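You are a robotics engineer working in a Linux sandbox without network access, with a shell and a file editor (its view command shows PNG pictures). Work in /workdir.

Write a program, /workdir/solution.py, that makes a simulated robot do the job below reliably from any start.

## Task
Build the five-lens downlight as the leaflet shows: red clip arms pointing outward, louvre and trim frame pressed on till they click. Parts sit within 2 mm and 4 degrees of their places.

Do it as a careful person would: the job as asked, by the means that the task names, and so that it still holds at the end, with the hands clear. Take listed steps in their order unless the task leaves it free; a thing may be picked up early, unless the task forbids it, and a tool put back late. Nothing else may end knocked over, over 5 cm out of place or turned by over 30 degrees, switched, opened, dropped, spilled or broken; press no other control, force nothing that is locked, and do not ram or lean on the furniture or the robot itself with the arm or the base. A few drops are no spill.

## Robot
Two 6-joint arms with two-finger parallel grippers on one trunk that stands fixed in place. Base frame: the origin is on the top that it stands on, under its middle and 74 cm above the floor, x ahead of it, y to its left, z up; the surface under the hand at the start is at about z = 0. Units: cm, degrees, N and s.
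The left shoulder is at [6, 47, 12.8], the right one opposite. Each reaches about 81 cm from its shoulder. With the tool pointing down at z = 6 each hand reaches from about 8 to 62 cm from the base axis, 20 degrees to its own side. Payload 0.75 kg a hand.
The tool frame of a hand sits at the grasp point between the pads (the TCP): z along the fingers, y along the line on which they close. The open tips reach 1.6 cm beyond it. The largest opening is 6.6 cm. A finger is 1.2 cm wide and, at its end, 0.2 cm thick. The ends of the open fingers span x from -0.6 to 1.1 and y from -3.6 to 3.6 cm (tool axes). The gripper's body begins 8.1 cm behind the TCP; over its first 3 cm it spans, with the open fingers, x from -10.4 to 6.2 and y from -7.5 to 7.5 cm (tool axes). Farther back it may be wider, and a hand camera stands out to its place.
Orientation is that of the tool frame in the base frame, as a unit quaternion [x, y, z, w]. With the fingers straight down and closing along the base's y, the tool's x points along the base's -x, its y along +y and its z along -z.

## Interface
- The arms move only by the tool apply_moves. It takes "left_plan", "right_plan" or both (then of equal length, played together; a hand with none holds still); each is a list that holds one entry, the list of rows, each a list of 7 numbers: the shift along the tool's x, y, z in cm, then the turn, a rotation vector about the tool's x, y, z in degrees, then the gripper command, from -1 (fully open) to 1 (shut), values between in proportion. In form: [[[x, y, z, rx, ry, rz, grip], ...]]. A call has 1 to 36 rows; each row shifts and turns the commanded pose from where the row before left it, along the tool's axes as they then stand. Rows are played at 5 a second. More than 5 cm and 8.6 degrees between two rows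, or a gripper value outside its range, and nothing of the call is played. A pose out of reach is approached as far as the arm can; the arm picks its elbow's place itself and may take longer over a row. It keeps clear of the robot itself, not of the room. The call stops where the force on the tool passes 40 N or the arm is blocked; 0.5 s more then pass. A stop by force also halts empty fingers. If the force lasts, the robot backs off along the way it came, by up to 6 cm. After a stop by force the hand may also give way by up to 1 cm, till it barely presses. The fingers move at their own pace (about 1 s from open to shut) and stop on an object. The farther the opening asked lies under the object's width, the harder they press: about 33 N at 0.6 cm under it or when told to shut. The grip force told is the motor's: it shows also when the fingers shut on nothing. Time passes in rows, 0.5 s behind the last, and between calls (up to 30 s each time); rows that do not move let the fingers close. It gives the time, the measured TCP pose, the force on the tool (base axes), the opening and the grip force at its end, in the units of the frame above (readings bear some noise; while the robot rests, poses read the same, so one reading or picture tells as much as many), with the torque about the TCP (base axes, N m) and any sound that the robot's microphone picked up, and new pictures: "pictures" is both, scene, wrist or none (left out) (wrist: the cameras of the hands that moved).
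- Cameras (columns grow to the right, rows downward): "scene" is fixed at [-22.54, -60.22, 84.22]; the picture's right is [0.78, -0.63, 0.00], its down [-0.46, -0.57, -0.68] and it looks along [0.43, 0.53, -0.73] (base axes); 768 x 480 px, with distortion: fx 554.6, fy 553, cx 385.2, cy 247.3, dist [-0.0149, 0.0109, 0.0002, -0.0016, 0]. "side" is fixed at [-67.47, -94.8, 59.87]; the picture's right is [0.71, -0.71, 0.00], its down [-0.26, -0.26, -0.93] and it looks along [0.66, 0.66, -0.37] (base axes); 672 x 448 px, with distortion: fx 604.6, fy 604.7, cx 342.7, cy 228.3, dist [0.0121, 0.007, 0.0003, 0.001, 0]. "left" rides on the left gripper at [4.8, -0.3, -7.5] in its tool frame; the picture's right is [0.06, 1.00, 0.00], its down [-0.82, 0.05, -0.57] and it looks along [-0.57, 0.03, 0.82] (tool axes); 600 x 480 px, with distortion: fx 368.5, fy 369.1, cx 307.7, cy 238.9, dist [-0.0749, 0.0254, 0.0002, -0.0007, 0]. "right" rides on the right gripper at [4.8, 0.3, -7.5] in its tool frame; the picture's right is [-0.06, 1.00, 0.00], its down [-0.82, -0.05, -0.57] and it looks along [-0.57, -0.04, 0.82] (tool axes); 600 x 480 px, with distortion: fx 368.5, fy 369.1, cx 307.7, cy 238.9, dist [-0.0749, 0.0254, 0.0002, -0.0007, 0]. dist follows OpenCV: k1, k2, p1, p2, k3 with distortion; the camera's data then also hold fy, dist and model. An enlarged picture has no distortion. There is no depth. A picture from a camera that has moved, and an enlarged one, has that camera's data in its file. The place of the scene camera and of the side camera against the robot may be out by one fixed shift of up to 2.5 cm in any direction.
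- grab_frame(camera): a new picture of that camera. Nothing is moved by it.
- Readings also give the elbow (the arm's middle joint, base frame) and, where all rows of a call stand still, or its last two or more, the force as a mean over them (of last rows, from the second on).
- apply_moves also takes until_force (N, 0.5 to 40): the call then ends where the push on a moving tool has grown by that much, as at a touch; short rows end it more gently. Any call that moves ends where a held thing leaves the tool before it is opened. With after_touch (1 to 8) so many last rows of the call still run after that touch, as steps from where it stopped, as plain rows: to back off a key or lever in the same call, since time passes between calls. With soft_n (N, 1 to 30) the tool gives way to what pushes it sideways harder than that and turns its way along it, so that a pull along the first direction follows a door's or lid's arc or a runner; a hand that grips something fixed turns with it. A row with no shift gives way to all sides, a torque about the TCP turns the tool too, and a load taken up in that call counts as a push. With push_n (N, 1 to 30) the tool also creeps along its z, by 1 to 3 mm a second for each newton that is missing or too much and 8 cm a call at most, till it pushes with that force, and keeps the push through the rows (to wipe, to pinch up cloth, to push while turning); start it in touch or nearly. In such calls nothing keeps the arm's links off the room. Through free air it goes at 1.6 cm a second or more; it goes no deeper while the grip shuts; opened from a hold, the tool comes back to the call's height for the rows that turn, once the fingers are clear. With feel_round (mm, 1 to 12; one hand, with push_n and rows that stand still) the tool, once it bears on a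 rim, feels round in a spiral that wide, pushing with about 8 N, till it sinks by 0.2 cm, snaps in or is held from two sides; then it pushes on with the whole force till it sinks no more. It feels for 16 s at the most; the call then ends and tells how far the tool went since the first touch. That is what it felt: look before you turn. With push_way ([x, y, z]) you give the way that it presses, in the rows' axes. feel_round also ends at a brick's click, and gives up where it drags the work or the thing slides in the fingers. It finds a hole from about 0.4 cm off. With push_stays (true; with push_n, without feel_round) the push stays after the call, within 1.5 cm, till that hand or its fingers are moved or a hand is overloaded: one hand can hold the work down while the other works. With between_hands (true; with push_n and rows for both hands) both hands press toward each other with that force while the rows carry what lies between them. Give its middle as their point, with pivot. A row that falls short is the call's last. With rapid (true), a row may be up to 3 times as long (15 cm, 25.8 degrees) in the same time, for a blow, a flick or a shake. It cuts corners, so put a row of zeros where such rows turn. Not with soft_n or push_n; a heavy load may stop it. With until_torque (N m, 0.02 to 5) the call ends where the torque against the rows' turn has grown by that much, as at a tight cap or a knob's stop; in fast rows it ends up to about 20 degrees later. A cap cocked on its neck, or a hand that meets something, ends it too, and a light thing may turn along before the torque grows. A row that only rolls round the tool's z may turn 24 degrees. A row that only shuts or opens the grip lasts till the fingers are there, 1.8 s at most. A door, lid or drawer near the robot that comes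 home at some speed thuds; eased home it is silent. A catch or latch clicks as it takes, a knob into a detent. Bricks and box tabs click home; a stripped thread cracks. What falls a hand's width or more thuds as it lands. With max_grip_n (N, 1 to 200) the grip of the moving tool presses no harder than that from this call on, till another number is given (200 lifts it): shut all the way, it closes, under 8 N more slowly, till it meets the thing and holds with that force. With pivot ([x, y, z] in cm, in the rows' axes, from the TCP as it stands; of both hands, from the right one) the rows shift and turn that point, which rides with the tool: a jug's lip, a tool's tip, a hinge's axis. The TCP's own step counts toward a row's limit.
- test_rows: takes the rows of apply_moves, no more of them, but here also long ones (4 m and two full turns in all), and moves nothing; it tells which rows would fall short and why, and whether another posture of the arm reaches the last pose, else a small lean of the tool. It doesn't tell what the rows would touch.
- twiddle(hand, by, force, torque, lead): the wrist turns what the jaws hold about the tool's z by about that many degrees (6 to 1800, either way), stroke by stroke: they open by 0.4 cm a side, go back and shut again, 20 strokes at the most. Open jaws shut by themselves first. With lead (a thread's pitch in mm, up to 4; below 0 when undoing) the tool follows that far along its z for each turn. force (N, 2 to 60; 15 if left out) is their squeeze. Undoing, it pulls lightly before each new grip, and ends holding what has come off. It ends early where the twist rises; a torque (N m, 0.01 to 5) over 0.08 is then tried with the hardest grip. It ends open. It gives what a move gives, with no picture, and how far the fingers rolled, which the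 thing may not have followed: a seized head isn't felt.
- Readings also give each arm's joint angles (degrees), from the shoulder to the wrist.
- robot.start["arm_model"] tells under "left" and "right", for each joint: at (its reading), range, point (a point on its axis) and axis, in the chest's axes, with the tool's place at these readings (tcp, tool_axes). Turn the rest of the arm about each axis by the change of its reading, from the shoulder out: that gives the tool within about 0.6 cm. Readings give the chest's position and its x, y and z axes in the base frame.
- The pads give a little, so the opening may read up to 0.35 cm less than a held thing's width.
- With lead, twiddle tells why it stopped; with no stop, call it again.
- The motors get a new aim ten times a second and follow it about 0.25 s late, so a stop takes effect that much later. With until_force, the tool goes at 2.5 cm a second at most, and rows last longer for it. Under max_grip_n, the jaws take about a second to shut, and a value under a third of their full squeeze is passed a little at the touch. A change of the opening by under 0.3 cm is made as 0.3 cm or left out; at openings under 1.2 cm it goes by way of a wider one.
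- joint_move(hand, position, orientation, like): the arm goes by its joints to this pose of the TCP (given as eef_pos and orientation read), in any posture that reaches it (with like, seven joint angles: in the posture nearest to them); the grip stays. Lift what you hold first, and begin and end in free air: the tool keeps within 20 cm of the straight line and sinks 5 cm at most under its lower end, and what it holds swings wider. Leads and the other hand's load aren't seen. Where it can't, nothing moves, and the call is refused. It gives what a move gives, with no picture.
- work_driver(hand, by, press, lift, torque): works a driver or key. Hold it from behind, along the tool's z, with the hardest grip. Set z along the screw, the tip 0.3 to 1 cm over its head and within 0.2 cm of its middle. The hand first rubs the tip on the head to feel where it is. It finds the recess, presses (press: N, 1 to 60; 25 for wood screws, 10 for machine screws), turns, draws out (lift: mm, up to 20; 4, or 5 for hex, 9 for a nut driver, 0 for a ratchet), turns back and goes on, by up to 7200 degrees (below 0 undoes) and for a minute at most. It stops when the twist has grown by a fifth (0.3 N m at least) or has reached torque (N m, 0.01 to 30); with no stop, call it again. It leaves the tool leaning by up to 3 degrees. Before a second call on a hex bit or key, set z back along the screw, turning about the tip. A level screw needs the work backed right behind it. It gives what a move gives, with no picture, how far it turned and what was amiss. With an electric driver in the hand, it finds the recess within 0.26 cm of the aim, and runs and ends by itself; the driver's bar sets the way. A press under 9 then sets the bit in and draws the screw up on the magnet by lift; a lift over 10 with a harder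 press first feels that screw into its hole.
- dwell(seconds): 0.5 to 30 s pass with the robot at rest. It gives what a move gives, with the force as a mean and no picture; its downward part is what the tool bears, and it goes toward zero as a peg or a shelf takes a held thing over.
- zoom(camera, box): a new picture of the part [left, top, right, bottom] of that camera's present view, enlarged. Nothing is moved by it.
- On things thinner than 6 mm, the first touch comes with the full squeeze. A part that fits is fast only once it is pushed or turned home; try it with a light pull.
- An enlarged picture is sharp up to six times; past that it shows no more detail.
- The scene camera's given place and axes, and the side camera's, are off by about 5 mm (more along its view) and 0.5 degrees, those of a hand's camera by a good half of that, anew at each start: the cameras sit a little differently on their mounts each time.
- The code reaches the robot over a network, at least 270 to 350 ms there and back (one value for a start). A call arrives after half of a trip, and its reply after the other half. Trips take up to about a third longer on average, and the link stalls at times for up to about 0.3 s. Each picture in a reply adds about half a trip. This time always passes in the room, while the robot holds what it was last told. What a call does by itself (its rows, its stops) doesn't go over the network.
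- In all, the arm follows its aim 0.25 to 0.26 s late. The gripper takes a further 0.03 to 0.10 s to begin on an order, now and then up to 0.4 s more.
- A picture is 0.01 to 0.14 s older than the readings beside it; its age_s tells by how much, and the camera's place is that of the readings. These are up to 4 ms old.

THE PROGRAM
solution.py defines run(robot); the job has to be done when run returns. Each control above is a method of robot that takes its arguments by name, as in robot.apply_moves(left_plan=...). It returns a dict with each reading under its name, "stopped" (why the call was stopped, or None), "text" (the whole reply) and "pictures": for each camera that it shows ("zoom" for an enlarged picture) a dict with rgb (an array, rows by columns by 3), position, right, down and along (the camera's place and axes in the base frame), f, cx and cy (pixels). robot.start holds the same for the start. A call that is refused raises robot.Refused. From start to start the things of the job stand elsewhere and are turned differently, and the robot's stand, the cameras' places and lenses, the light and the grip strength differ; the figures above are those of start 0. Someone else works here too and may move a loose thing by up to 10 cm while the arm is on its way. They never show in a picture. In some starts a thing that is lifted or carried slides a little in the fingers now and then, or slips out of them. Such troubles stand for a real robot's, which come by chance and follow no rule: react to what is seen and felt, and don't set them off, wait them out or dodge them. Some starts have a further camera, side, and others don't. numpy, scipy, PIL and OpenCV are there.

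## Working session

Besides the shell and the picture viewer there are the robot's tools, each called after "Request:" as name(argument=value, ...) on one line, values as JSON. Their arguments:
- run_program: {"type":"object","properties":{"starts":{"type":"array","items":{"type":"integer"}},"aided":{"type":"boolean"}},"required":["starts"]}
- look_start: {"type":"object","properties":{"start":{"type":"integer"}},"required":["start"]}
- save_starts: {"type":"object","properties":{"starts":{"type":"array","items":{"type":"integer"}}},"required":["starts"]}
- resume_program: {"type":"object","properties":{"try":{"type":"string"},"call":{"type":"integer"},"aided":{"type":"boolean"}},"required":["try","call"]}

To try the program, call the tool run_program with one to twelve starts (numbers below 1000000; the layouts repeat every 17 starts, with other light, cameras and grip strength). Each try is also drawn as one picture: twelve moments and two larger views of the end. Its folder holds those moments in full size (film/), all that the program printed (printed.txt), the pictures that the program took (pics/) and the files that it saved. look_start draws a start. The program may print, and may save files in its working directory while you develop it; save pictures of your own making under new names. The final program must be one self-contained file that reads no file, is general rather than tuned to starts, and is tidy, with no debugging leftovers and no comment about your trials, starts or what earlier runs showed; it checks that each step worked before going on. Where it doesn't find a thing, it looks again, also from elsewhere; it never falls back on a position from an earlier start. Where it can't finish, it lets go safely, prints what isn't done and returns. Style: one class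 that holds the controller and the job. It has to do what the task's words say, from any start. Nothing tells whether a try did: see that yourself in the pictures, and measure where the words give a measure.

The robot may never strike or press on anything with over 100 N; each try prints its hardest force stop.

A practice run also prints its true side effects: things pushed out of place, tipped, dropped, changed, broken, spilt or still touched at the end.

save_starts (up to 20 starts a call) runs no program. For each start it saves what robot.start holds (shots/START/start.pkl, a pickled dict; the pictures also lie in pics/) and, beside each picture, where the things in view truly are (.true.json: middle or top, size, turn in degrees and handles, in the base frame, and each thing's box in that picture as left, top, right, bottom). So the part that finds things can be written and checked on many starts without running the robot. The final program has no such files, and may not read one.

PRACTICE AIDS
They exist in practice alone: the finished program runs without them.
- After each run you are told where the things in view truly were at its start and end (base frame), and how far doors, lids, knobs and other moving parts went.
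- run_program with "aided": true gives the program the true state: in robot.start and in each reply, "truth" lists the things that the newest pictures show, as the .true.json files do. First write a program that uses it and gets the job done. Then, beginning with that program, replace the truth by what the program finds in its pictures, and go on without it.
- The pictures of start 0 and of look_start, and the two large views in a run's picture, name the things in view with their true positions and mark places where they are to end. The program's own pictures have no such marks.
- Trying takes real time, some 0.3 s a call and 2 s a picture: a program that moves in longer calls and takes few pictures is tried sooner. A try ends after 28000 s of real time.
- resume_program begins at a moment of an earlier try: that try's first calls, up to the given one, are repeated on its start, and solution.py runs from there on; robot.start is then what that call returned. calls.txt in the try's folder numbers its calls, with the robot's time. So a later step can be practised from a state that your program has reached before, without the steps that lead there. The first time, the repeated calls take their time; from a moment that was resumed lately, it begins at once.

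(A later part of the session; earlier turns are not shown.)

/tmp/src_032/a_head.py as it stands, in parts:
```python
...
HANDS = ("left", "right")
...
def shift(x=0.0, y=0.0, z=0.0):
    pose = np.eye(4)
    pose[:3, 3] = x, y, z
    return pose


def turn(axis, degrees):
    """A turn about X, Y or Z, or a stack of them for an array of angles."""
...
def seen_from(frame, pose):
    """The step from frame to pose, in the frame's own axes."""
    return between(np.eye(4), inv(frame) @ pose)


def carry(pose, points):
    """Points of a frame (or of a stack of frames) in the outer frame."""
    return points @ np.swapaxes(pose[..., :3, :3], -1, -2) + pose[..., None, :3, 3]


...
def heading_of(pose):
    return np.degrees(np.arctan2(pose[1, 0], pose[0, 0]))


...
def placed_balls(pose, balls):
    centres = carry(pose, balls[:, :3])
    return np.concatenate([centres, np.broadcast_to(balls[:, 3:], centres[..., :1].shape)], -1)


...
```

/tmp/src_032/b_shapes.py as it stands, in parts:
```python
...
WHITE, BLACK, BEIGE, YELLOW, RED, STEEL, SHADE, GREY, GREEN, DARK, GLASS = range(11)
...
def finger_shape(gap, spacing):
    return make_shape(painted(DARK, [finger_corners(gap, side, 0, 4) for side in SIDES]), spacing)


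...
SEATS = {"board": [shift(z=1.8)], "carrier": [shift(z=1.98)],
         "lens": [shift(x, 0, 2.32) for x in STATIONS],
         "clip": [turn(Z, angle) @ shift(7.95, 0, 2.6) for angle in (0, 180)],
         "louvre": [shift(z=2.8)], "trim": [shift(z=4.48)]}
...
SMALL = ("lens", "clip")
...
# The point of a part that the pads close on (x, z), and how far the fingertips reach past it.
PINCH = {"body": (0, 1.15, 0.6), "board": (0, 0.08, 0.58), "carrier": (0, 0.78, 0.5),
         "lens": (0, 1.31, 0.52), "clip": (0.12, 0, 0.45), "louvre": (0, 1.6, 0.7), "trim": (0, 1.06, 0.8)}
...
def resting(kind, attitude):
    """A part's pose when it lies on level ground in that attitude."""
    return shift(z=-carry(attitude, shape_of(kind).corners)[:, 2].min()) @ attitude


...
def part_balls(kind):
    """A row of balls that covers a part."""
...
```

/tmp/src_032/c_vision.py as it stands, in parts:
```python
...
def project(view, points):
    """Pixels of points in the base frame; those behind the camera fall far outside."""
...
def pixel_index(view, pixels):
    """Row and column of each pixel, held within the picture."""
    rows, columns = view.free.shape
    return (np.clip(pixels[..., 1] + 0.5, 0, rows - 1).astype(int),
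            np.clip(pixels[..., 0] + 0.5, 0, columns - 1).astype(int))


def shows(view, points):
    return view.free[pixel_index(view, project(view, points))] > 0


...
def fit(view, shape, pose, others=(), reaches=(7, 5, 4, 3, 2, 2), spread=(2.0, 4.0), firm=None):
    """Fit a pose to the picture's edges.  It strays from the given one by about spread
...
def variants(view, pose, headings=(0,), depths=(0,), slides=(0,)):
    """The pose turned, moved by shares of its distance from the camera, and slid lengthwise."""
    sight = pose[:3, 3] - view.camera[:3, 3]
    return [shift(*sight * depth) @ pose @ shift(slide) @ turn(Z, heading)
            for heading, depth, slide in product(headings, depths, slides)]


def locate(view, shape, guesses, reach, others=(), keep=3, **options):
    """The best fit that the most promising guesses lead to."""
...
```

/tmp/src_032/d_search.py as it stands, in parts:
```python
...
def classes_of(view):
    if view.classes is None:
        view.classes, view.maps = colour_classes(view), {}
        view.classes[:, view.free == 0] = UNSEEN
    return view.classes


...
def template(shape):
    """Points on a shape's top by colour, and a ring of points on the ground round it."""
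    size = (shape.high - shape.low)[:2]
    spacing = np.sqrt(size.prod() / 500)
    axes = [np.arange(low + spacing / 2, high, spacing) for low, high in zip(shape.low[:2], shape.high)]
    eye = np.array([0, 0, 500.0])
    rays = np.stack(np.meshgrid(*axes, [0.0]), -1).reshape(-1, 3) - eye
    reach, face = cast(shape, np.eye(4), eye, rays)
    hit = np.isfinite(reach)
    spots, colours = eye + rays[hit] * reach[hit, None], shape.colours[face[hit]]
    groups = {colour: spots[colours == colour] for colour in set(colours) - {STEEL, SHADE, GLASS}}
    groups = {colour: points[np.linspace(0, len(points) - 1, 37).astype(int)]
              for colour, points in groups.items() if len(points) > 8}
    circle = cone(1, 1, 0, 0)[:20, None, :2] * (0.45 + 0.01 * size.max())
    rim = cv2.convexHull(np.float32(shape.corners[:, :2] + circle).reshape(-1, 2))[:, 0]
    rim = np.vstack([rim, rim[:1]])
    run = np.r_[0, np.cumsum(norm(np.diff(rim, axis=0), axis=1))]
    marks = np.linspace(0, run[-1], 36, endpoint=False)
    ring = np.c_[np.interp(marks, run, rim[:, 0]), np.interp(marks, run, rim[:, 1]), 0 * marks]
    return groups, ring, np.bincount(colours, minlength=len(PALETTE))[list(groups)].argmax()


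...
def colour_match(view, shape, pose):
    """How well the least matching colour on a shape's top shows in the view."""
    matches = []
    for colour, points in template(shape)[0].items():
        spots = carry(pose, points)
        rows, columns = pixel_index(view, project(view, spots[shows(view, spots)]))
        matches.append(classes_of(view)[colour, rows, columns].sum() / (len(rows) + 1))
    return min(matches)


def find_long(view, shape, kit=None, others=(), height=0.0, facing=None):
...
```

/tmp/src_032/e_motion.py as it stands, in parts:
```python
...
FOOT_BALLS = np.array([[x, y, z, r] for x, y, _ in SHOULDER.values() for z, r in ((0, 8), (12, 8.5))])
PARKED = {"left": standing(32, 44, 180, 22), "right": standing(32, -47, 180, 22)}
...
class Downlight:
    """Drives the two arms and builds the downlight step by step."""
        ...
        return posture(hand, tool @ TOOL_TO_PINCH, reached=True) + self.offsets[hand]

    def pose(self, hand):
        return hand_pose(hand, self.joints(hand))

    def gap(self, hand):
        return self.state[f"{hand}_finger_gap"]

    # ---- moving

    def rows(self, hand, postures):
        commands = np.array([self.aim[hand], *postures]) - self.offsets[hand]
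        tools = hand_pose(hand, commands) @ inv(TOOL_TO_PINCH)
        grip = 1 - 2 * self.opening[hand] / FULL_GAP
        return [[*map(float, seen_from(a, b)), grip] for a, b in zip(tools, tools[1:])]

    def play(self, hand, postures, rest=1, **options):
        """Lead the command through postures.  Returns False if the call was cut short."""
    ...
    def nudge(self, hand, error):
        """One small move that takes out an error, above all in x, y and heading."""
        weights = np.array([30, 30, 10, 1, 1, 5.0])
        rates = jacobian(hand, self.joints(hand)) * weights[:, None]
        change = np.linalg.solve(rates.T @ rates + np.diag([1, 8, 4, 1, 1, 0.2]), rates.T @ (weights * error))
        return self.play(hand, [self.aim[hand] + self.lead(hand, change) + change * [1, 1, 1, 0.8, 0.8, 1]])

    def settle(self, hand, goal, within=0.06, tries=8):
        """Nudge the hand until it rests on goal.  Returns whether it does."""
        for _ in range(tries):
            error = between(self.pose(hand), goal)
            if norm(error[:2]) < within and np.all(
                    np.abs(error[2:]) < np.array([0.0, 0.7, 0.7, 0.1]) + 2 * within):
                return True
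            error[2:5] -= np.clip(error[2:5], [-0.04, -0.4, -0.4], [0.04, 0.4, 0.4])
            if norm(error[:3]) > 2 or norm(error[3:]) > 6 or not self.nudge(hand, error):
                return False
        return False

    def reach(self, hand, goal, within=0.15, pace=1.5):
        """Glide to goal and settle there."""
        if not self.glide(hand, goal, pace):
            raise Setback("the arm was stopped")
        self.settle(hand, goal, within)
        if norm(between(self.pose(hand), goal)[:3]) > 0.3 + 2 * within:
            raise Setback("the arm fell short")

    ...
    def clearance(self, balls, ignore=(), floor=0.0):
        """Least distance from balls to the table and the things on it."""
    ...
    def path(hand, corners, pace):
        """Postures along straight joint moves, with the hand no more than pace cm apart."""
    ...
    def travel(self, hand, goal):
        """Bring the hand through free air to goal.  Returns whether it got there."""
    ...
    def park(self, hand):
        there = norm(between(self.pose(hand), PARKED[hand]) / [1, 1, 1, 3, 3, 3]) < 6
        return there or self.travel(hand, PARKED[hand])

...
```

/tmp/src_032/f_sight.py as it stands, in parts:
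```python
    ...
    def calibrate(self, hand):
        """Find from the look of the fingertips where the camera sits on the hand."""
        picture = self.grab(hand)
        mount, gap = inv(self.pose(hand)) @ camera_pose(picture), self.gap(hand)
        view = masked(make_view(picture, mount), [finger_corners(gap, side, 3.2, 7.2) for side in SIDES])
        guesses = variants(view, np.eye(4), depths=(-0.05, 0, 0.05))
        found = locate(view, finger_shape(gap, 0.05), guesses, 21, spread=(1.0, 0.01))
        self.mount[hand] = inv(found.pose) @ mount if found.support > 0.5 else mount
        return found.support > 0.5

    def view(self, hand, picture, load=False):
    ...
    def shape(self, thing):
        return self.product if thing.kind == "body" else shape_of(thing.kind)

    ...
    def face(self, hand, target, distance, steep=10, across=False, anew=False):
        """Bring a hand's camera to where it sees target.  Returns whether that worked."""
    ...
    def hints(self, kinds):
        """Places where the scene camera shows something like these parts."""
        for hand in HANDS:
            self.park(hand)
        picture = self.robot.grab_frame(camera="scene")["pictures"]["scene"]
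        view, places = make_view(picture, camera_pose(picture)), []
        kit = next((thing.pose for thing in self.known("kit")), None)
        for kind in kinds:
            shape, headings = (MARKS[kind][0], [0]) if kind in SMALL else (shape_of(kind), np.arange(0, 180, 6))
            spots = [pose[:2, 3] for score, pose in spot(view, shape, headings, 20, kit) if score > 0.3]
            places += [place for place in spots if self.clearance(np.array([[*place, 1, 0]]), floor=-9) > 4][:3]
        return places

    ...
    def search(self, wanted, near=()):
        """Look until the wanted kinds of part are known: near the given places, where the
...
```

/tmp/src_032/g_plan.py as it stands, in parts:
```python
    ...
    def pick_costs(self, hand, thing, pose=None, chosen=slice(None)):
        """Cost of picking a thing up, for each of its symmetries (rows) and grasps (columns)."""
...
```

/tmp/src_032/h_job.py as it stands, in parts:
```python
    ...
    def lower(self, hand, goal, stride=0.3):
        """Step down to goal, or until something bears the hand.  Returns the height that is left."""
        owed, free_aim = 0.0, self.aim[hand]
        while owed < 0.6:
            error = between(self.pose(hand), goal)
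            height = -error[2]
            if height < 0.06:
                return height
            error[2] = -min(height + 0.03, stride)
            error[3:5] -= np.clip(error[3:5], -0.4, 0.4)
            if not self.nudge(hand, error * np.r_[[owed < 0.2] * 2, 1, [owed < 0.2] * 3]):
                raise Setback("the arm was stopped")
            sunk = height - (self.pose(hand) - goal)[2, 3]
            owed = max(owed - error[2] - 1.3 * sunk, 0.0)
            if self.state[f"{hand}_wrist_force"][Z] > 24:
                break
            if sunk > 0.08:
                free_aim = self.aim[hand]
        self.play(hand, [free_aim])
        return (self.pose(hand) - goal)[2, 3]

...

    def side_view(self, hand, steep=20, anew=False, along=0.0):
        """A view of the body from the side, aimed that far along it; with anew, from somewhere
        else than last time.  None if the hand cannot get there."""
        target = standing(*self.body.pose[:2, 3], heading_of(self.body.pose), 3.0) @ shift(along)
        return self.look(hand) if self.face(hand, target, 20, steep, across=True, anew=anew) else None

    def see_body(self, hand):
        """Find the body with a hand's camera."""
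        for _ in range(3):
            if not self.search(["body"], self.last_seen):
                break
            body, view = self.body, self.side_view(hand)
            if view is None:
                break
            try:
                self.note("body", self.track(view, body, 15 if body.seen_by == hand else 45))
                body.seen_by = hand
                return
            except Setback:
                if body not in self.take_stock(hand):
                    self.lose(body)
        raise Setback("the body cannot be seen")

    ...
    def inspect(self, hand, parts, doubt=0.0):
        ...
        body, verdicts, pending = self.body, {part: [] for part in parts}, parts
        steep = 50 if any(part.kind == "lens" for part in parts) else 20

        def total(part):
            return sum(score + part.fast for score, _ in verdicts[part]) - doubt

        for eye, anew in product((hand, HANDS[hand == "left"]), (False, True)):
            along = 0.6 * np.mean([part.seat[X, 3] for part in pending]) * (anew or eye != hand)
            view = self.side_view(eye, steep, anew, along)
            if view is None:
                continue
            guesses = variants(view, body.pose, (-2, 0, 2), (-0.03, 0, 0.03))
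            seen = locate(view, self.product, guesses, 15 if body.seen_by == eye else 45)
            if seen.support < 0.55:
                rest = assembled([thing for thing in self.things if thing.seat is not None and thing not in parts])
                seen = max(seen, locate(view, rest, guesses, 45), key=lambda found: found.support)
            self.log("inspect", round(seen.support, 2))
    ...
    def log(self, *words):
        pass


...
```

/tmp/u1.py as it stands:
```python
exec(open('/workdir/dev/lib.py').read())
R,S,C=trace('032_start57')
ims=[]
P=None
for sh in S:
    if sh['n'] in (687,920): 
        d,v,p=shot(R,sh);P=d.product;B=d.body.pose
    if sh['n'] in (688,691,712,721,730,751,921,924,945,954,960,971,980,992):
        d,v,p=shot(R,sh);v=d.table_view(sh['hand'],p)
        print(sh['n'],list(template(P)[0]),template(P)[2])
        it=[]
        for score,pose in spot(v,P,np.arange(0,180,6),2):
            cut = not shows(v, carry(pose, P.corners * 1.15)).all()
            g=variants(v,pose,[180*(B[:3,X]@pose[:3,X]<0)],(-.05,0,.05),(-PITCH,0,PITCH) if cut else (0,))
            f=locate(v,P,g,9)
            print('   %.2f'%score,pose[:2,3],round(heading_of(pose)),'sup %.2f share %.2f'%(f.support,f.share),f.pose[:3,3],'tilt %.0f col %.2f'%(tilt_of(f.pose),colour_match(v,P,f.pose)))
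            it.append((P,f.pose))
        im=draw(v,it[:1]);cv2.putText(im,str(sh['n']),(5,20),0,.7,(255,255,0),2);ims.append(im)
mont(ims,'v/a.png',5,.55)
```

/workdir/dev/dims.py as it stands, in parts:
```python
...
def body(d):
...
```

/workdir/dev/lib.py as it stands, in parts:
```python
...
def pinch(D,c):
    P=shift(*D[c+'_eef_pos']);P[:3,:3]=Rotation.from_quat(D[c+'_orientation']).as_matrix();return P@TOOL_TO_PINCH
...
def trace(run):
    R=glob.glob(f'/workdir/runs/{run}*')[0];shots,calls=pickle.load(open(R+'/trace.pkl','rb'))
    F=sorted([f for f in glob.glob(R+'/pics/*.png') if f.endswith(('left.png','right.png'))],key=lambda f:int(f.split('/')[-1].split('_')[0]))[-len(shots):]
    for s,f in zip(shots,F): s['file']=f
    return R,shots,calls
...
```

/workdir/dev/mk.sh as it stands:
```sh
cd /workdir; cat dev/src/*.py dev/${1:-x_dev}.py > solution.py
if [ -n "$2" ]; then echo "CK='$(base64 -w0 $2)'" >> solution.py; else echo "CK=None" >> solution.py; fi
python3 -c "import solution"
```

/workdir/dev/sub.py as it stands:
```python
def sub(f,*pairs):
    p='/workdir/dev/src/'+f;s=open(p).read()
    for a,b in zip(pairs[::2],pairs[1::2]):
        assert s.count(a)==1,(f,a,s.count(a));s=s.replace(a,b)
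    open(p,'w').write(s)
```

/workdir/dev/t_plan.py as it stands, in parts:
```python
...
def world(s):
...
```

View /workdir/v/a.png

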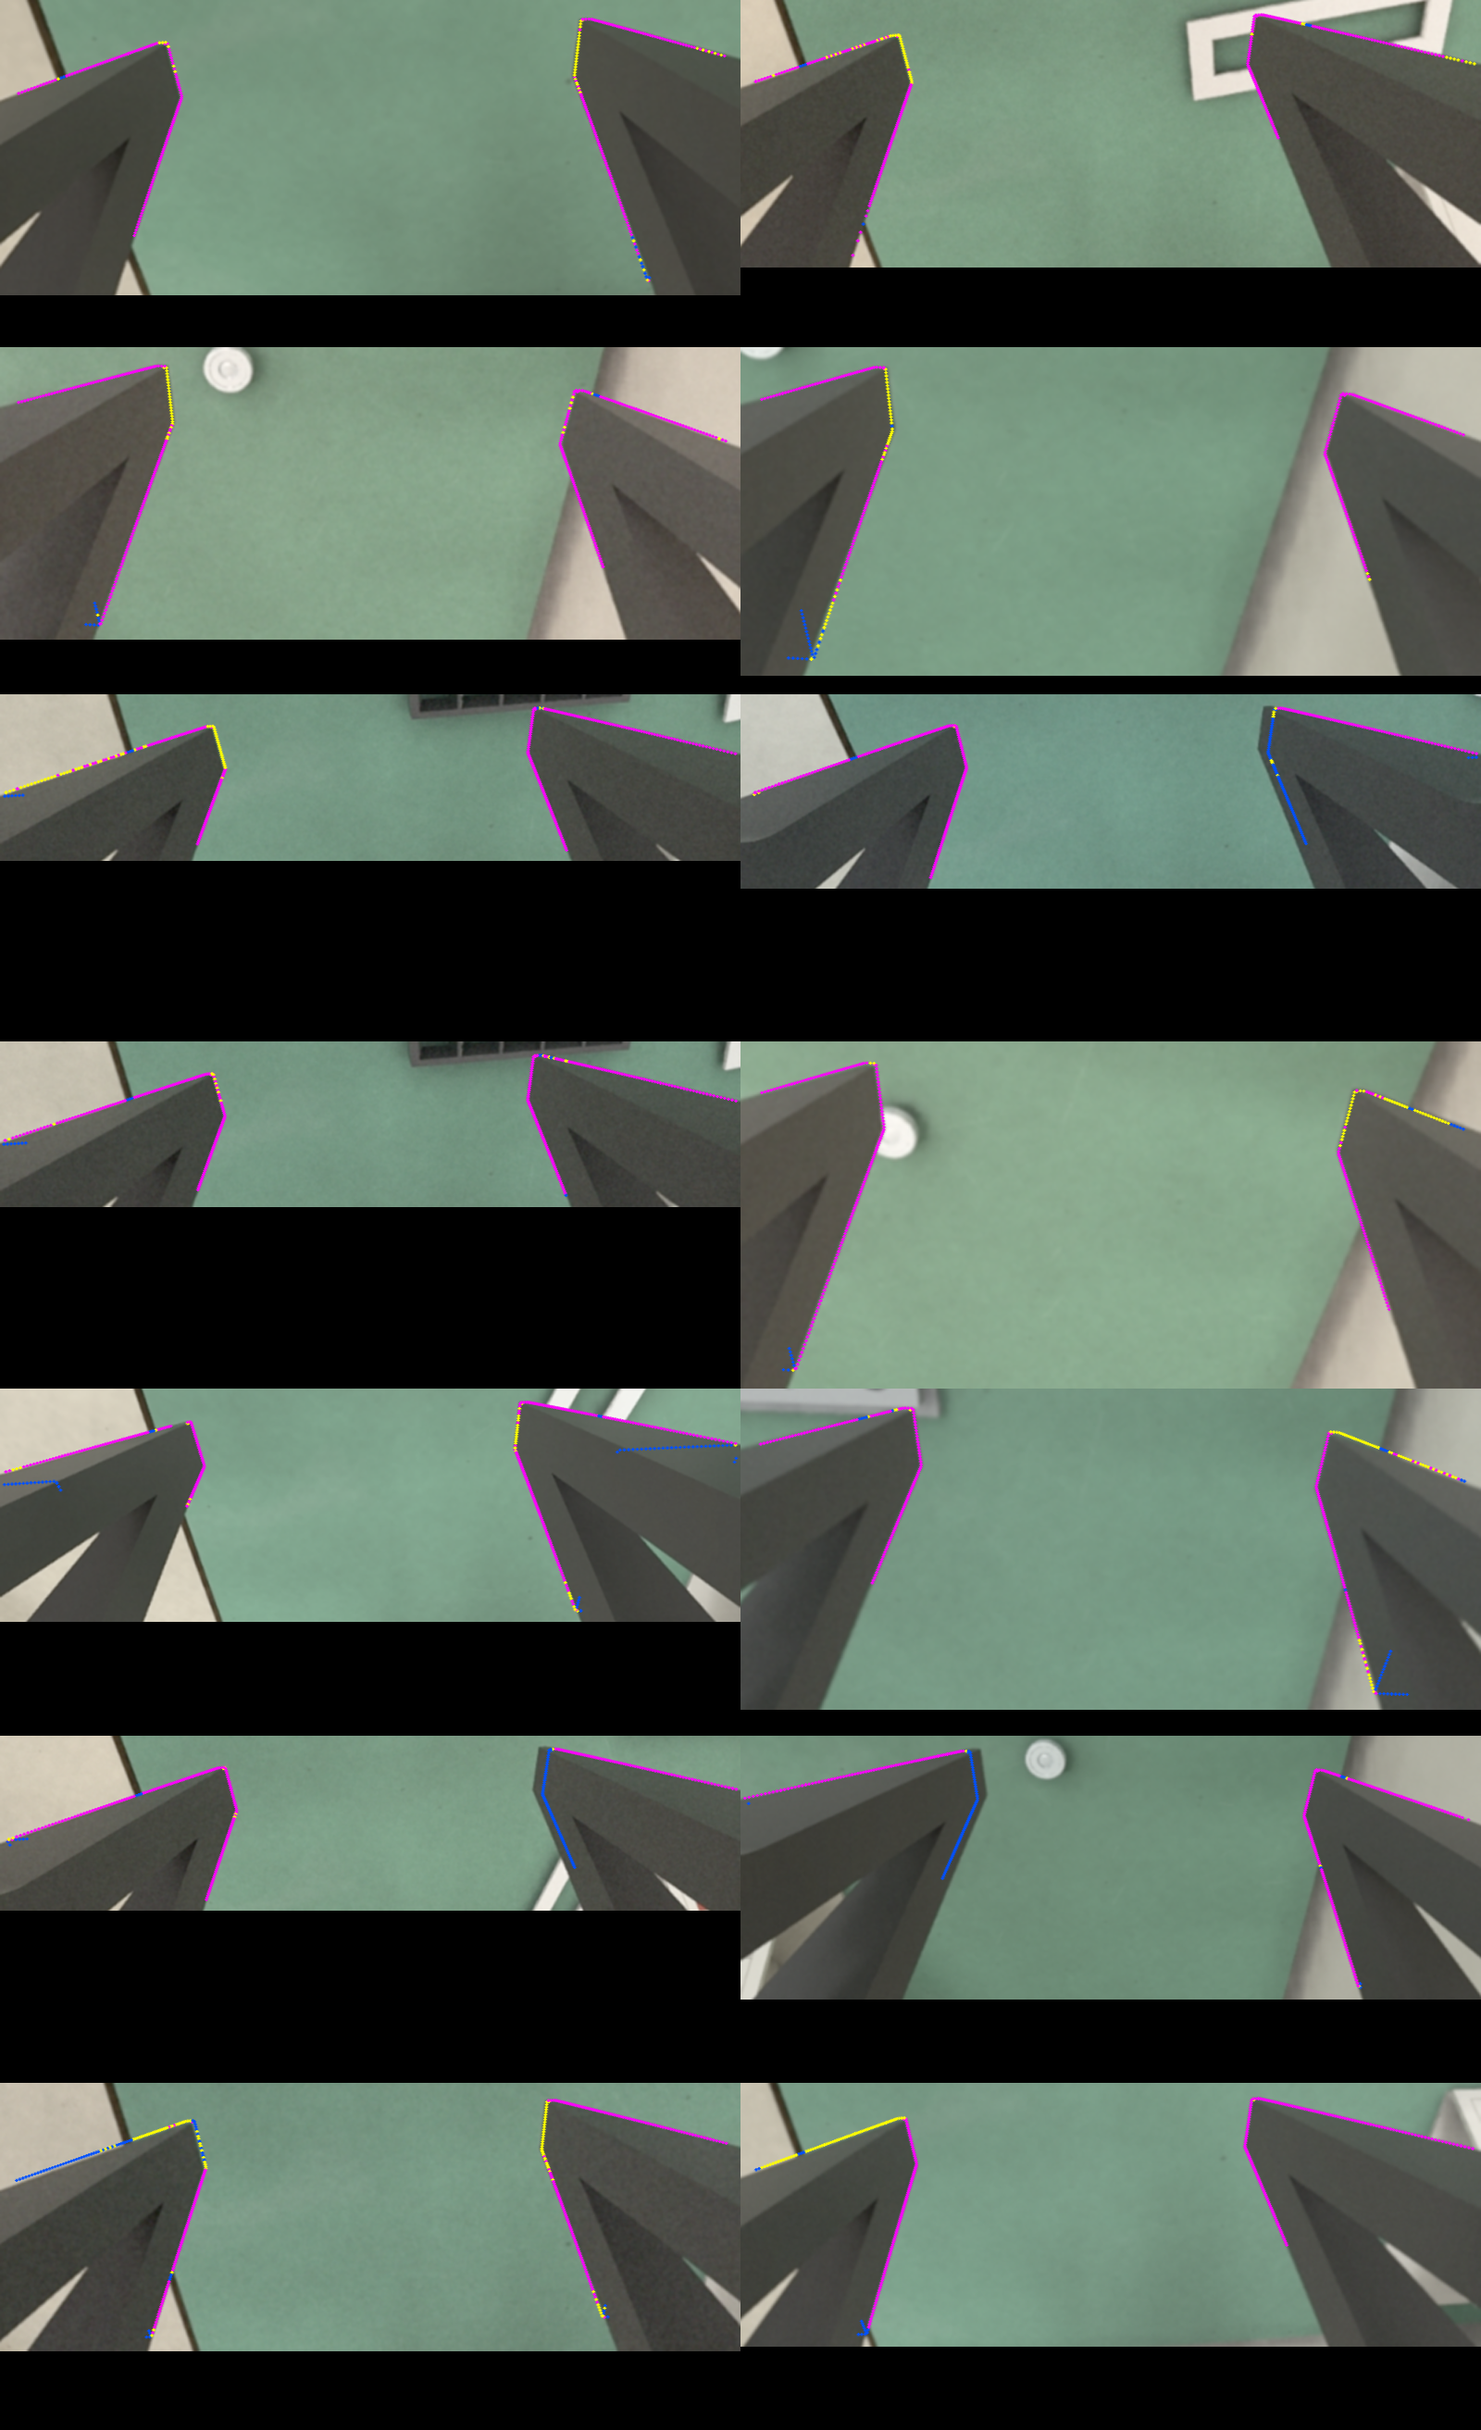

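```bash
cd /workdir && python3 - <<'E'
import sys;sys.path.insert(0,'dev')
from sub import sub
sub('f_sight.py','''        guesses = variants(view, np.eye(4), depths=(-0.05, 0, 0.05))
        found = locate(view, finger_shape(gap, 0.05), guesses, 21, spread=(1.0, 0.01))
        self.mount[hand] = inv(found.pose) @ mount if found.support > 0.5 else mount
        return found.support > 0.5
''','''        guesses = variants(view, np.eye(4), depths=np.linspace(-0.09, 0.09, 7))
        fingers = finger_shape(gap, 0.05)
        found = locate(view, fingers, guesses, 27, keep=5, spread=(1.0, 0.7))
        found = fit(view, fingers, found.pose, spread=(1.0, 0.7))
        self.mount[hand] = inv(found.pose) @ mount if found.support > 0.5 else mount
        self.log("calibrate", round(found.support, 2), seen_from(np.eye(4), found.pose))
        return found.support > 0.8
''','''            self.park(hand)
            self.calibrate(hand)
''','''            for pose in (PARKED[hand], shift(-4) @ PARKED[hand] @ turn(Z, 30), PARKED[hand] @ turn(Z, -30)):
                self.travel(hand, pose)
                if self.calibrate(hand):
                    break
''')
sub('d_search.py','''    spots, colours = eye + rays[hit] * reach[hit, None], shape.colours[face[hit]]
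''','''    spots, colours = eye + rays[hit] * reach[hit, None], shape.colours[face[hit]]
    if BLACK in colours:  # little else shows of what lies under the louvre
        colours[colours == WHITE] = SHADE
    else:
        colours[colours == GLASS] = WHITE
''','''    matches = []
    for colour, points in template(shape)[0].items():
        spots = carry(pose, points)
        rows, columns = pixel_index(view, project(view, spots[shows(view, spots)]))
        matches.append(classes_of(view)[colour, rows, columns].sum() / (len(rows) + 1))
    return min(matches)
''','''    matches = []
    for colour, points in template(shape)[0].items():
        spots = carry(pose, points)
        rows, columns = pixel_index(view, project(view, spots[shows(view, spots)]))
        if len(rows) > 6:
            matches.append(classes_of(view)[colour, rows, columns].mean())
    return min(matches, default=0.0)
''')
sub('h_job.py','''    def side_view(self, hand, steep=20, anew=False, along=0.0):''','''    def side_view(self, hand, distance=20, steep=20, anew=False, along=0.0):''',
'self.face(hand, target, 20, steep,','self.face(hand, target, distance, steep,',
'self.body, self.side_view(hand)','self.body, self.side_view(hand, 20 if self.body.seen_by == hand else 26)',
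'self.side_view(eye, steep, anew, along)','self.side_view(eye, 20, steep, anew, along)',
'15 if body.seen_by == hand else 45))\n                body.seen_by','15 if body.seen_by == hand else 60))\n                body.seen_by',
'''self.state[f"{hand}_wrist_force"][Z] > 24:''','self.bearing(hand):')
sub('e_motion.py','''    # ---- moving
''','''    def bearing(self, hand):
        """Whether the hand rests on something, by more force than friction could account for."""
        return self.state[f"{hand}_wrist_force"][Z] > 22

    # ---- moving
''','''            if norm(error[:3]) > 2 or norm(error[3:]) > 6 or not self.nudge(hand, error):
                return False
''','''            before = self.aim[hand]
            if norm(error[:3]) > 2 or norm(error[3:]) > 6 or not self.nudge(hand, error):
                return False
            if self.bearing(hand):
                self.play(hand, [before])
                return False
''')
sub('b_shapes.py','"board": (0, 0.08, 0.58)','"board": (0, 0.08, 0.5)')
E
python3 /tmp/u1.py; cat > /tmp/u5.py <<'E'
exec(open('/workdir/dev/lib.py').read())
o=[];mx=[]
for R in sorted(glob.glob('/workdir/runs/029_*')+glob.glob('/workdir/runs/03[02]_*')):
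    R,S,C=trace(R.split('/')[-1])
    for sh in S[:2]:
        p=dict(sh['picture'],rgb=np.array(Image.open(sh['file']).convert('RGB')))
        d=Downlight.__new__(Downlight);d.grab=lambda h:p;d.pose=lambda h:sh['pose'];d.gap=lambda h:sh['gap'];d.mount={};d.log=lambda a,s,e:o.append(np.r_[s,e]);d.calibrate(sh['hand'])
    F=np.array([[c[2][h+'_wrist_force'][2],pinch(c[2],h)[2,3]] for c in C for h in HANDS if h+'_wrist_force' in c[2]]);mx.append(F[F[:,1]>7,0].max())
o=np.array(o);print(np.sort(o[:,0])[:10],o[::2].mean(0),o[1::2].mean(0),o.std(0));print(mx)
E
python3 /tmp/u5.py
```

```text
688 [np.int64(0), np.int64(2), np.int64(4)] 0
   0.50 [47.1 -5.7] 90 sup 0.18 share 0.72 [47.05 -7.92  0.69] tilt 1 col 0.00
   0.46 [30.9 -0.3] 60 sup 0.70 share 0.60 [30.85 -0.19 -0.05] tilt 4 col 0.45
691 [np.int64(0), np.int64(2), np.int64(4)] 0
   0.47 [30.3 -0. ] 60 sup 0.74 share 0.96 [30.65 -0.16 -0.  ] tilt 0 col 0.50
   0.43 [ 35.7 -28.2] 6 sup 0.45 share 0.21 [ 39.15 -30.7   -2.21] tilt 5 col 0.00
712 [np.int64(0), np.int64(2), np.int64(4)] 0
   0.36 [34.8  1.8] 54 sup 0.72 share 0.38 [33.68 -0.77  0.19] tilt 2 col 0.64
   0.26 [38.4  5.1] 174 sup 0.06 share 0.76 [41.31  4.06 -2.69] tilt 2 col 0.01
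721 [np.int64(0), np.int64(2), np.int64(4)] 0
   0.49 [33.9 -1.5] 66 sup 0.69 share 0.59 [33.87 -1.29  0.14] tilt 2 col 0.62
   0.38 [36.3  3.3] 60 sup 0.34 share 0.72 [35.33  1.03 -0.04] tilt 2 col 0.00
730 [np.int64(0), np.int64(2), np.int64(4)] 0
   0.46 [30.6 -0.3] 60 sup 0.74 share 0.95 [30.73 -0.18  0.02] tilt 0 col 0.49
   0.42 [ 36.  -28.2] 6 sup 0.46 share 0.20 [ 39.43 -30.82  -2.29] tilt 5 col 0.00
751 [np.int64(0), np.int64(2), np.int64(4)] 0
   0.64 [33.3 -0.9] 60 sup 0.75 share 1.00 [33.66 -0.83  0.18] tilt 3 col 0.50
   0.47 [30.6 -5.7] 60 sup 0.39 share 1.00 [32.37 -3.37 -0.16] tilt 5 col 0.00
921 [np.int64(1), np.int64(4)] 0
   0.61 [30.9 -0. ] 60 sup 0.75 share 0.61 [30.92 -0.17 -0.07] tilt 1 col 0.87
   0.39 [30.3 -7.2] 126 sup 0.09 share 0.54 [28.66 -5.46 -1.38] tilt 1 col 0.43
924 [np.int64(1), np.int64(4)] 0
   0.78 [30.9 -0.3] 60 sup 0.81 share 0.95 [30.93 -0.21 -0.06] tilt 0 col 0.88
   0.46 [34.2  6.6] 66 sup 0.55 share 0.64 [33.49  4.52 -0.09] tilt 0 col 0.00
945 [np.int64(1), np.int64(4)] 0
   0.58 [34.2 -0.6] 60 sup 0.79 share 0.96 [33.92 -0.99 -0.01] tilt 0 col 0.66
   0.41 [30.  -7.5] 54 sup 0.35 share 0.40 [ 28.82 -10.    -0.09] tilt 2 col 0.00
954 [np.int64(1), np.int64(4)] 0
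   0.53 [36.9  3.3] 54 sup 0.54 share 0.60 [36.77  3.45  0.06] tilt 1 col 0.00
   0.50 [33.  -3.6] 66 sup 0.73 share 0.56 [32.8  -3.55  0.04] tilt 1 col 0.78
960 [np.int64(1), np.int64(4)] 0
   0.79 [33.9 -1.2] 60 sup 0.78 share 0.97 [34.09 -1.18  0.22] tilt 0 col 0.87
   0.44 [38.1  5.1] 54 sup 0.40 share 0.88 [36.88  3.48  0.  ] tilt 0 col 0.00
971 [np.int64(1), np.int64(4)] 0
   0.47 [31.5 -0.6] 66 sup 0.86 share 0.44 [31.08 -0.21 -0.06] tilt 0 col 0.79
   0.39 [34.8  6.9] 66 sup 0.46 share 0.69 [33.63  4.53 -0.11] tilt 0 col 0.00
980 [np.int64(1), np.int64(4)] 0
   0.69 [30.6 -0.6] 60 sup 0.72 share 0.78 [30.8  -0.7  -0.09] tilt 1 col 0.88
   0.35 [35.1  5.1] 48 sup 0.24 share 0.54 [34.71  4.49 -2.18] tilt 3 col 0.00
992 [np.int64(1), np.int64(4)] 0
   0.71 [12.9 36. ] 72 sup 0.13 share 0.99 [14.15 36.82  2.  ] tilt 2 col 0.00
   0.68 [30.9 -0.6] 60 sup 0.82 share 1.00 [30.76 -0.63 -0.06] tilt 1 col 0.79
[0.87 0.88 0.88 0.88 0.89 0.9  0.92 0.92 0.92 0.93] [0.93 0.01 0.01 0.12 0.18 0.05 0.02] [ 0.94 -0.07  0.07  0.05 -0.02  0.13 -0.02] [0.02 0.28 0.19 0.32 0.33 0.26 0.22]
[np.float64(4.9), np.float64(4.1), np.float64(6.0), np.float64(3.3), np.float64(6.2), np.float64(5.2), np.float64(6.1), np.float64(4.5), np.float64(5.8), np.float64(4.5), np.float64(4.9), np.float64(4.4), np.float64(5.1), np.float64(4.3), np.float64(4.7), np.float64(5.0), np.float64(4.8), np.float64(5.9), np.float64(4.4), np.float64(4.3), np.float64(4.6), np.float64(4.7), np.float64(5.5), np.float64(4.5), np.float64(5.1)]
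```

```bash
cd /workdir && cat runs/02[4-9]_*/log.txt runs/03*/log.txt | grep SETBACK | cut -d' ' -f3- | sort | uniq -c | sort -rn; grep -l "not in the fingers\|thud" runs/0[23]*/log.txt; grep -h "REPLY" runs/0[23]*/log.txt | cut -d' ' -f3- | cut -c1-90 | sed 's/[0-9]\+/N/g' | sort | uniq -c | sort -rn | head
```

```text
     17 SETBACK the lens is not where it was
     15 SETBACK the body is not where it was
     12 SETBACK the board did not go in
     10 SETBACK no lens was found
      9 SETBACK the lens is not seen in the fingers
      9 SETBACK the carrier is not where it was
      9 SETBACK the arm was stopped
      7 SETBACK there is no way to the body
      7 SETBACK there is no room to build
      6 SETBACK there is no room to set the board down
      6 SETBACK the trim did not click
      6 SETBACK the lens is out of reach
      6 SETBACK the clip is out of reach
      6 SETBACK the body was not found
      4 SETBACK the lens did not go in
      4 SETBACK the carrier is out of reach
      3 SETBACK the trim did not go in
      3 SETBACK the lens does not sit right
      3 SETBACK the clip did not go in
      3 SETBACK the body cannot be seen
      2 SETBACK there is no way to the lens
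      2 SETBACK there is no way to the carrier
      2 SETBACK the carrier did not go in
      2 SETBACK no grasp of the board lets it be fitted
      1 SETBACK the trim is out of reach
      1 SETBACK the trim is not where it was
      1 SETBACK the louvre is not where it was
      1 SETBACK the fingers missed the carrier
      1 SETBACK the fingers are blocked beside the board
      1 SETBACK the clip is not where it was
      1 SETBACK the carrier cannot be gripped as planned
      1 SETBACK something is in the way
     55 REPLY None ['heard: snap']
      6 REPLY stopped in row N (right hand): the force on the tool passed its limit at N N (the r
      6 REPLY None ['heard: snap', 'stops so far: N, the hardest at N N']
      6 REPLY None ["left hand out of reach, approached as far as the arm can: row N (row N: the a
      5 REPLY stopped in row N (left hand): the arm was blocked (upper arm on something outside); 
      3 REPLY stopped in row N (left hand): the arm was blocked; the commanded pose is now the mea
      2 REPLY stopped in row N (right hand): the held thing left the tool; the commanded pose is n
      2 REPLY stopped in row N (left hand): the force on the tool passed its limit at N N (the re
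      1 REPLY None ["right hand out of reach, approached as far as the arm can: row N (row N: the 
```

```bash
cd /workdir && grep -B3 -A6 "held thing left" runs/0[23]*/log.txt | cut -c1-200; echo; python3 - <<'E'
import glob,re,numpy as np
np.set_printoptions(precision=2,suppress=True)
for f in sorted(glob.glob('/workdir/runs/0[23][0-9]_*/log.txt')):
    if int(f.split('/')[3][:3])<29: continue
    L=open(f).read().split('\n');out=[];k=None;since=0
    for i,l in enumerate(L):
        if '== add' in l: k=l.split()[-1]
        if 'grasp' in l: since=0
        if '  hold' in l:
            since+=1
            e=np.array(re.search(r'\[(.*?)\]',l).group(1).split(),float)
            if since>1 and (np.linalg.norm(e[:3])>.2 or np.linalg.norm(e[3:])>2.5): out.append('%s@%s:%.1f/%.0f'%(k,l.split()[0],np.linalg.norm(e[:3]),np.linalg.norm(e[3:])))
    print(f.split('/')[3],*out)
E
```

```text
runs/022_start11/log.txt-76 1290s   track trim 0.81 [-0.   -0.03 -0.02  0.11 -0.08 -0.06]
runs/022_start11/log.txt-84 1302s   hold 0.76 [ 0.04  0.01  0.   -0.47  0.1  -0.04]
runs/022_start11/log.txt-84 1302s in hand [  0.11  -0.01   0.48   0.38 -10.03  -0.24] 5.31
runs/022_start11/log.txt:86 1302s REPLY stopped in row 5 (right hand): the held thing left the tool; the commanded pose is now the measured one ['stops so far: 2, the hardest at 41 N', 'stopped in row
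runs/022_start11/log.txt-86 1305s SETBACK there is no way to the body
runs/022_start11/log.txt-87 1306s == add trim
runs/022_start11/log.txt-91 1311s fetch trim right 1.8 [ 53.87 -35.71   0.14]
runs/022_start11/log.txt-96 1329s   track trim 0.91 [ 0.02 -0.   -0.03  0.21 -0.04  0.04]
runs/022_start11/log.txt-98 1332s   track trim 0.81 [-0.02 -0.01  0.01 -0.22  0.09  0.16]
runs/022_start11/log.txt-109 1347s   hold 0.73 [ 0.03  0.01 -0.01  0.01 -0.11 -0.27]
--
runs/023_start11/log.txt-83 1413s in hand [-0.02 -0.01  0.47  0.22  0.53 -0.1 ] 5.31
runs/023_start11/log.txt-86 1417s   hold 0.72 0.72 [-0.    0.   -0.   -0.03  0.02  0.  ]
runs/023_start11/log.txt-86 1417s   track body 0.81 [ 0.13 -0.06  0.08  0.16  0.3  -0.44]
runs/023_start11/log.txt:87 1417s REPLY stopped in row 3 (right hand): the held thing left the tool; the commanded pose is now the measured one ['stops so far: 2, the hardest at 41 N', 'stopped in row
runs/023_start11/log.txt-87 1420s SETBACK the arm was stopped
runs/023_start11/log.txt-88 1422s == add trim
runs/023_start11/log.txt-92 1427s fetch trim right 5.2 [29.98 -2.69  0.07]
runs/023_start11/log.txt-98 1456s   track trim 0.85 [-0.04 -0.13 -0.01 -0.11 -0.11  0.1 ]
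runs/023_start11/log.txt-102 1470s   track trim 0.9 [ 0.03 -0.02 -0.    0.08 -0.03 -0.11]
runs/023_start11/log.txt-104 1474s   track trim 0.8 [-0.01 -0.01 -0.02  0.01 -0.04  0.07]

029_start34 carrier@182:0.2/3 lens@520:0.2/0 clip@697:0.2/7 clip@702:0.2/5 clip@712:0.2/5 clip@722:0.4/11
029_start37 clip@534:0.3/8
029_start40 board@96:0.3/0 lens@346:0.3/0 lens@350:0.3/0 clip@608:0.2/5 clip@618:0.1/3 clip@648:0.3/6 louvre@675:0.2/0
029_start41
029_start42 board@113:0.0/3 lens@497:1.1/0 lens@806:0.3/0 lens@817:0.2/0
029_start45 carrier@167:0.1/4 lens@449:0.2/0 clip@542:0.2/4 clip@546:0.2/4 clip@556:0.1/4 clip@650:0.2/5
029_start48
029_start49 lens@282:0.3/0 clip@701:0.1/7
029_start50 clip@564:0.1/3 clip@824:0.2/3 clip@834:0.2/5 clip@838:0.4/11
030_start11 board@102:0.2/0 board@119:0.0/3 clip@452:0.1/3 trim@695:0.1/5
030_start41 clip@554:0.1/4
030_start42 clip@596:0.3/6
030_start50 board@165:0.0/3 clip@672:0.1/3
030_start52 louvre@683:0.5/0
030_start54 clip@504:0.2/5 clip@534:0.1/4 clip@566:0.2/4
030_start55 None@90:0.2/3
030_start56 board@93:0.3/1
032_start57 clip@640:0.4/6 clip@813:0.3/8
032_start60 None@110:0.4/4 board@174:0.0/3 carrier@230:0.3/1
032_start61 board@184:0.0/3 clip@610:0.2/3
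032_start63 clip@724:0.4/5
032_start64 clip@550:0.2/3 clip@635:0.4/7
032_start65 board@326:0.4/1 board@361:0.2/0 carrier@451:0.3/0 lens@847:0.3/0 clip@922:0.1/3 clip@1015:0.4/8 louvre@1056:0.3/1
032_start66 carrier@134:0.1/3 clip@477:0.0/4 louvre@616:0.3/4
032_start68
```

```bash
cd /workdir && cat > /tmp/u6.py <<'E'
import sys;sys.argv=sys.argv[:1]
exec(open('/workdir/dev/t_plan.py').read().split("if __name__")[0])
rng=np.random.default_rng(1);from collections import Counter
N=Counter();B=Counter();bad=[]
for s in range(17):
    if s==2: continue
    d=world(s)
    for t in [t for t in d.things if t.kind in SEATS and t.kind!='board' or t.kind=='body']:
        p0=t.pose.copy()
        far=p0[0,3]<18 or abs(p0[1,3])>30 or p0[0,3]>42
        n=0
        for _ in range(200):
            if n==12: break
            a=rng.uniform(0,2*np.pi);r=rng.uniform(5,10);p=shift(r*np.cos(a),r*np.sin(a))@p0
            if t.kind in SMALL: p[2,3]=resting(t.kind,turn(Z,-heading_of(p))@shift(*-p[:3,3])@p)[2,3]
            balls=placed_balls(p,part_balls(t.kind))
            if d.clearance(balls,[t],floor=-9)<.5 or (norm(balls[:,:2],axis=1)-balls[:,3]).min()<5.5: continue
            if (norm(balls[:,None,:2]-FOOT_BALLS[:,:2],axis=-1)-balls[:,3:]).min()<11 or np.abs(balls[:,1]).max()>52: continue
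            n+=1;N[t.kind]+=1
            if not far: continue
            t.pose=p;c=min(d.pick_costs(h,t).min() for h in HANDS);t.pose=p0
            if c==np.inf:
                B[t.kind]+=1;x,y=p[:2,3];bad.append((s,t.kind,round(x,1),round(y,1),round(heading_of(p)),round(.972*(6-x)+.233*(47-abs(y)),1)))
print(N,B,sum(B.values())/sum(N.values()))
for b in bad: print(*b,end=' | ')
E
timeout 570 python3 /tmp/u6.py
```

```text
Counter({'lens': 960, 'clip': 384, 'body': 192, 'carrier': 192, 'louvre': 192, 'trim': 192}) Counter({'clip': 11, 'trim': 8, 'carrier': 7, 'lens': 2, 'louvre': 1}) 0.013731060606060606
0 carrier -7.7 -30.7 152 17.1 | 0 carrier -6.9 -32.4 152 16.0 | 0 carrier -5.8 -29.2 152 15.6 | 4 louvre -4.9 -25.6 103 15.6 | 5 lens -2.7 13.2 -9 16.4 | 5 lens -7.0 16.7 -9 19.7 | 6 carrier 5.6 -16.8 85 7.4 | 6 clip -1.6 9.9 163 16.0 | 6 clip -6.0 11.3 163 20.0 | 7 carrier 3.5 -14.5 69 10.0 | 7 carrier 4.2 -15.0 69 9.2 | 7 carrier 5.0 -12.8 69 9.0 | 11 trim 59.4 -35.1 84 -49.1 | 11 trim 59.9 -33.5 84 -49.3 | 11 trim 62.2 -39.5 84 -52.9 | 11 trim 58.8 -42.3 84 -50.2 | 11 trim 59.9 -43.2 84 -51.5 | 11 trim 58.7 -35.5 84 -48.6 | 11 trim 58.8 -33.1 84 -48.1 | 12 trim 62.9 -30.1 161 -51.3 | 14 clip -2.3 24.2 -83 13.4 | 14 clip -1.6 26.1 -83 12.3 | 14 clip -1.8 21.5 -83 13.5 | 14 clip 2.1 9.7 -83 12.5 | 14 clip -3.7 22.0 -83 15.3 | 14 clip 1.0 9.5 -83 13.6 | 14 clip -1.7 26.8 -83 12.2 | 14 clip -3.3 24.0 -83 14.4 | 14 clip -5.3 16.0 -83 18.2 | 
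```

```bash
cd /workdir && sh dev/mk.sh && cp -r dev/src /tmp/src_033
```

```text
(no output)
```

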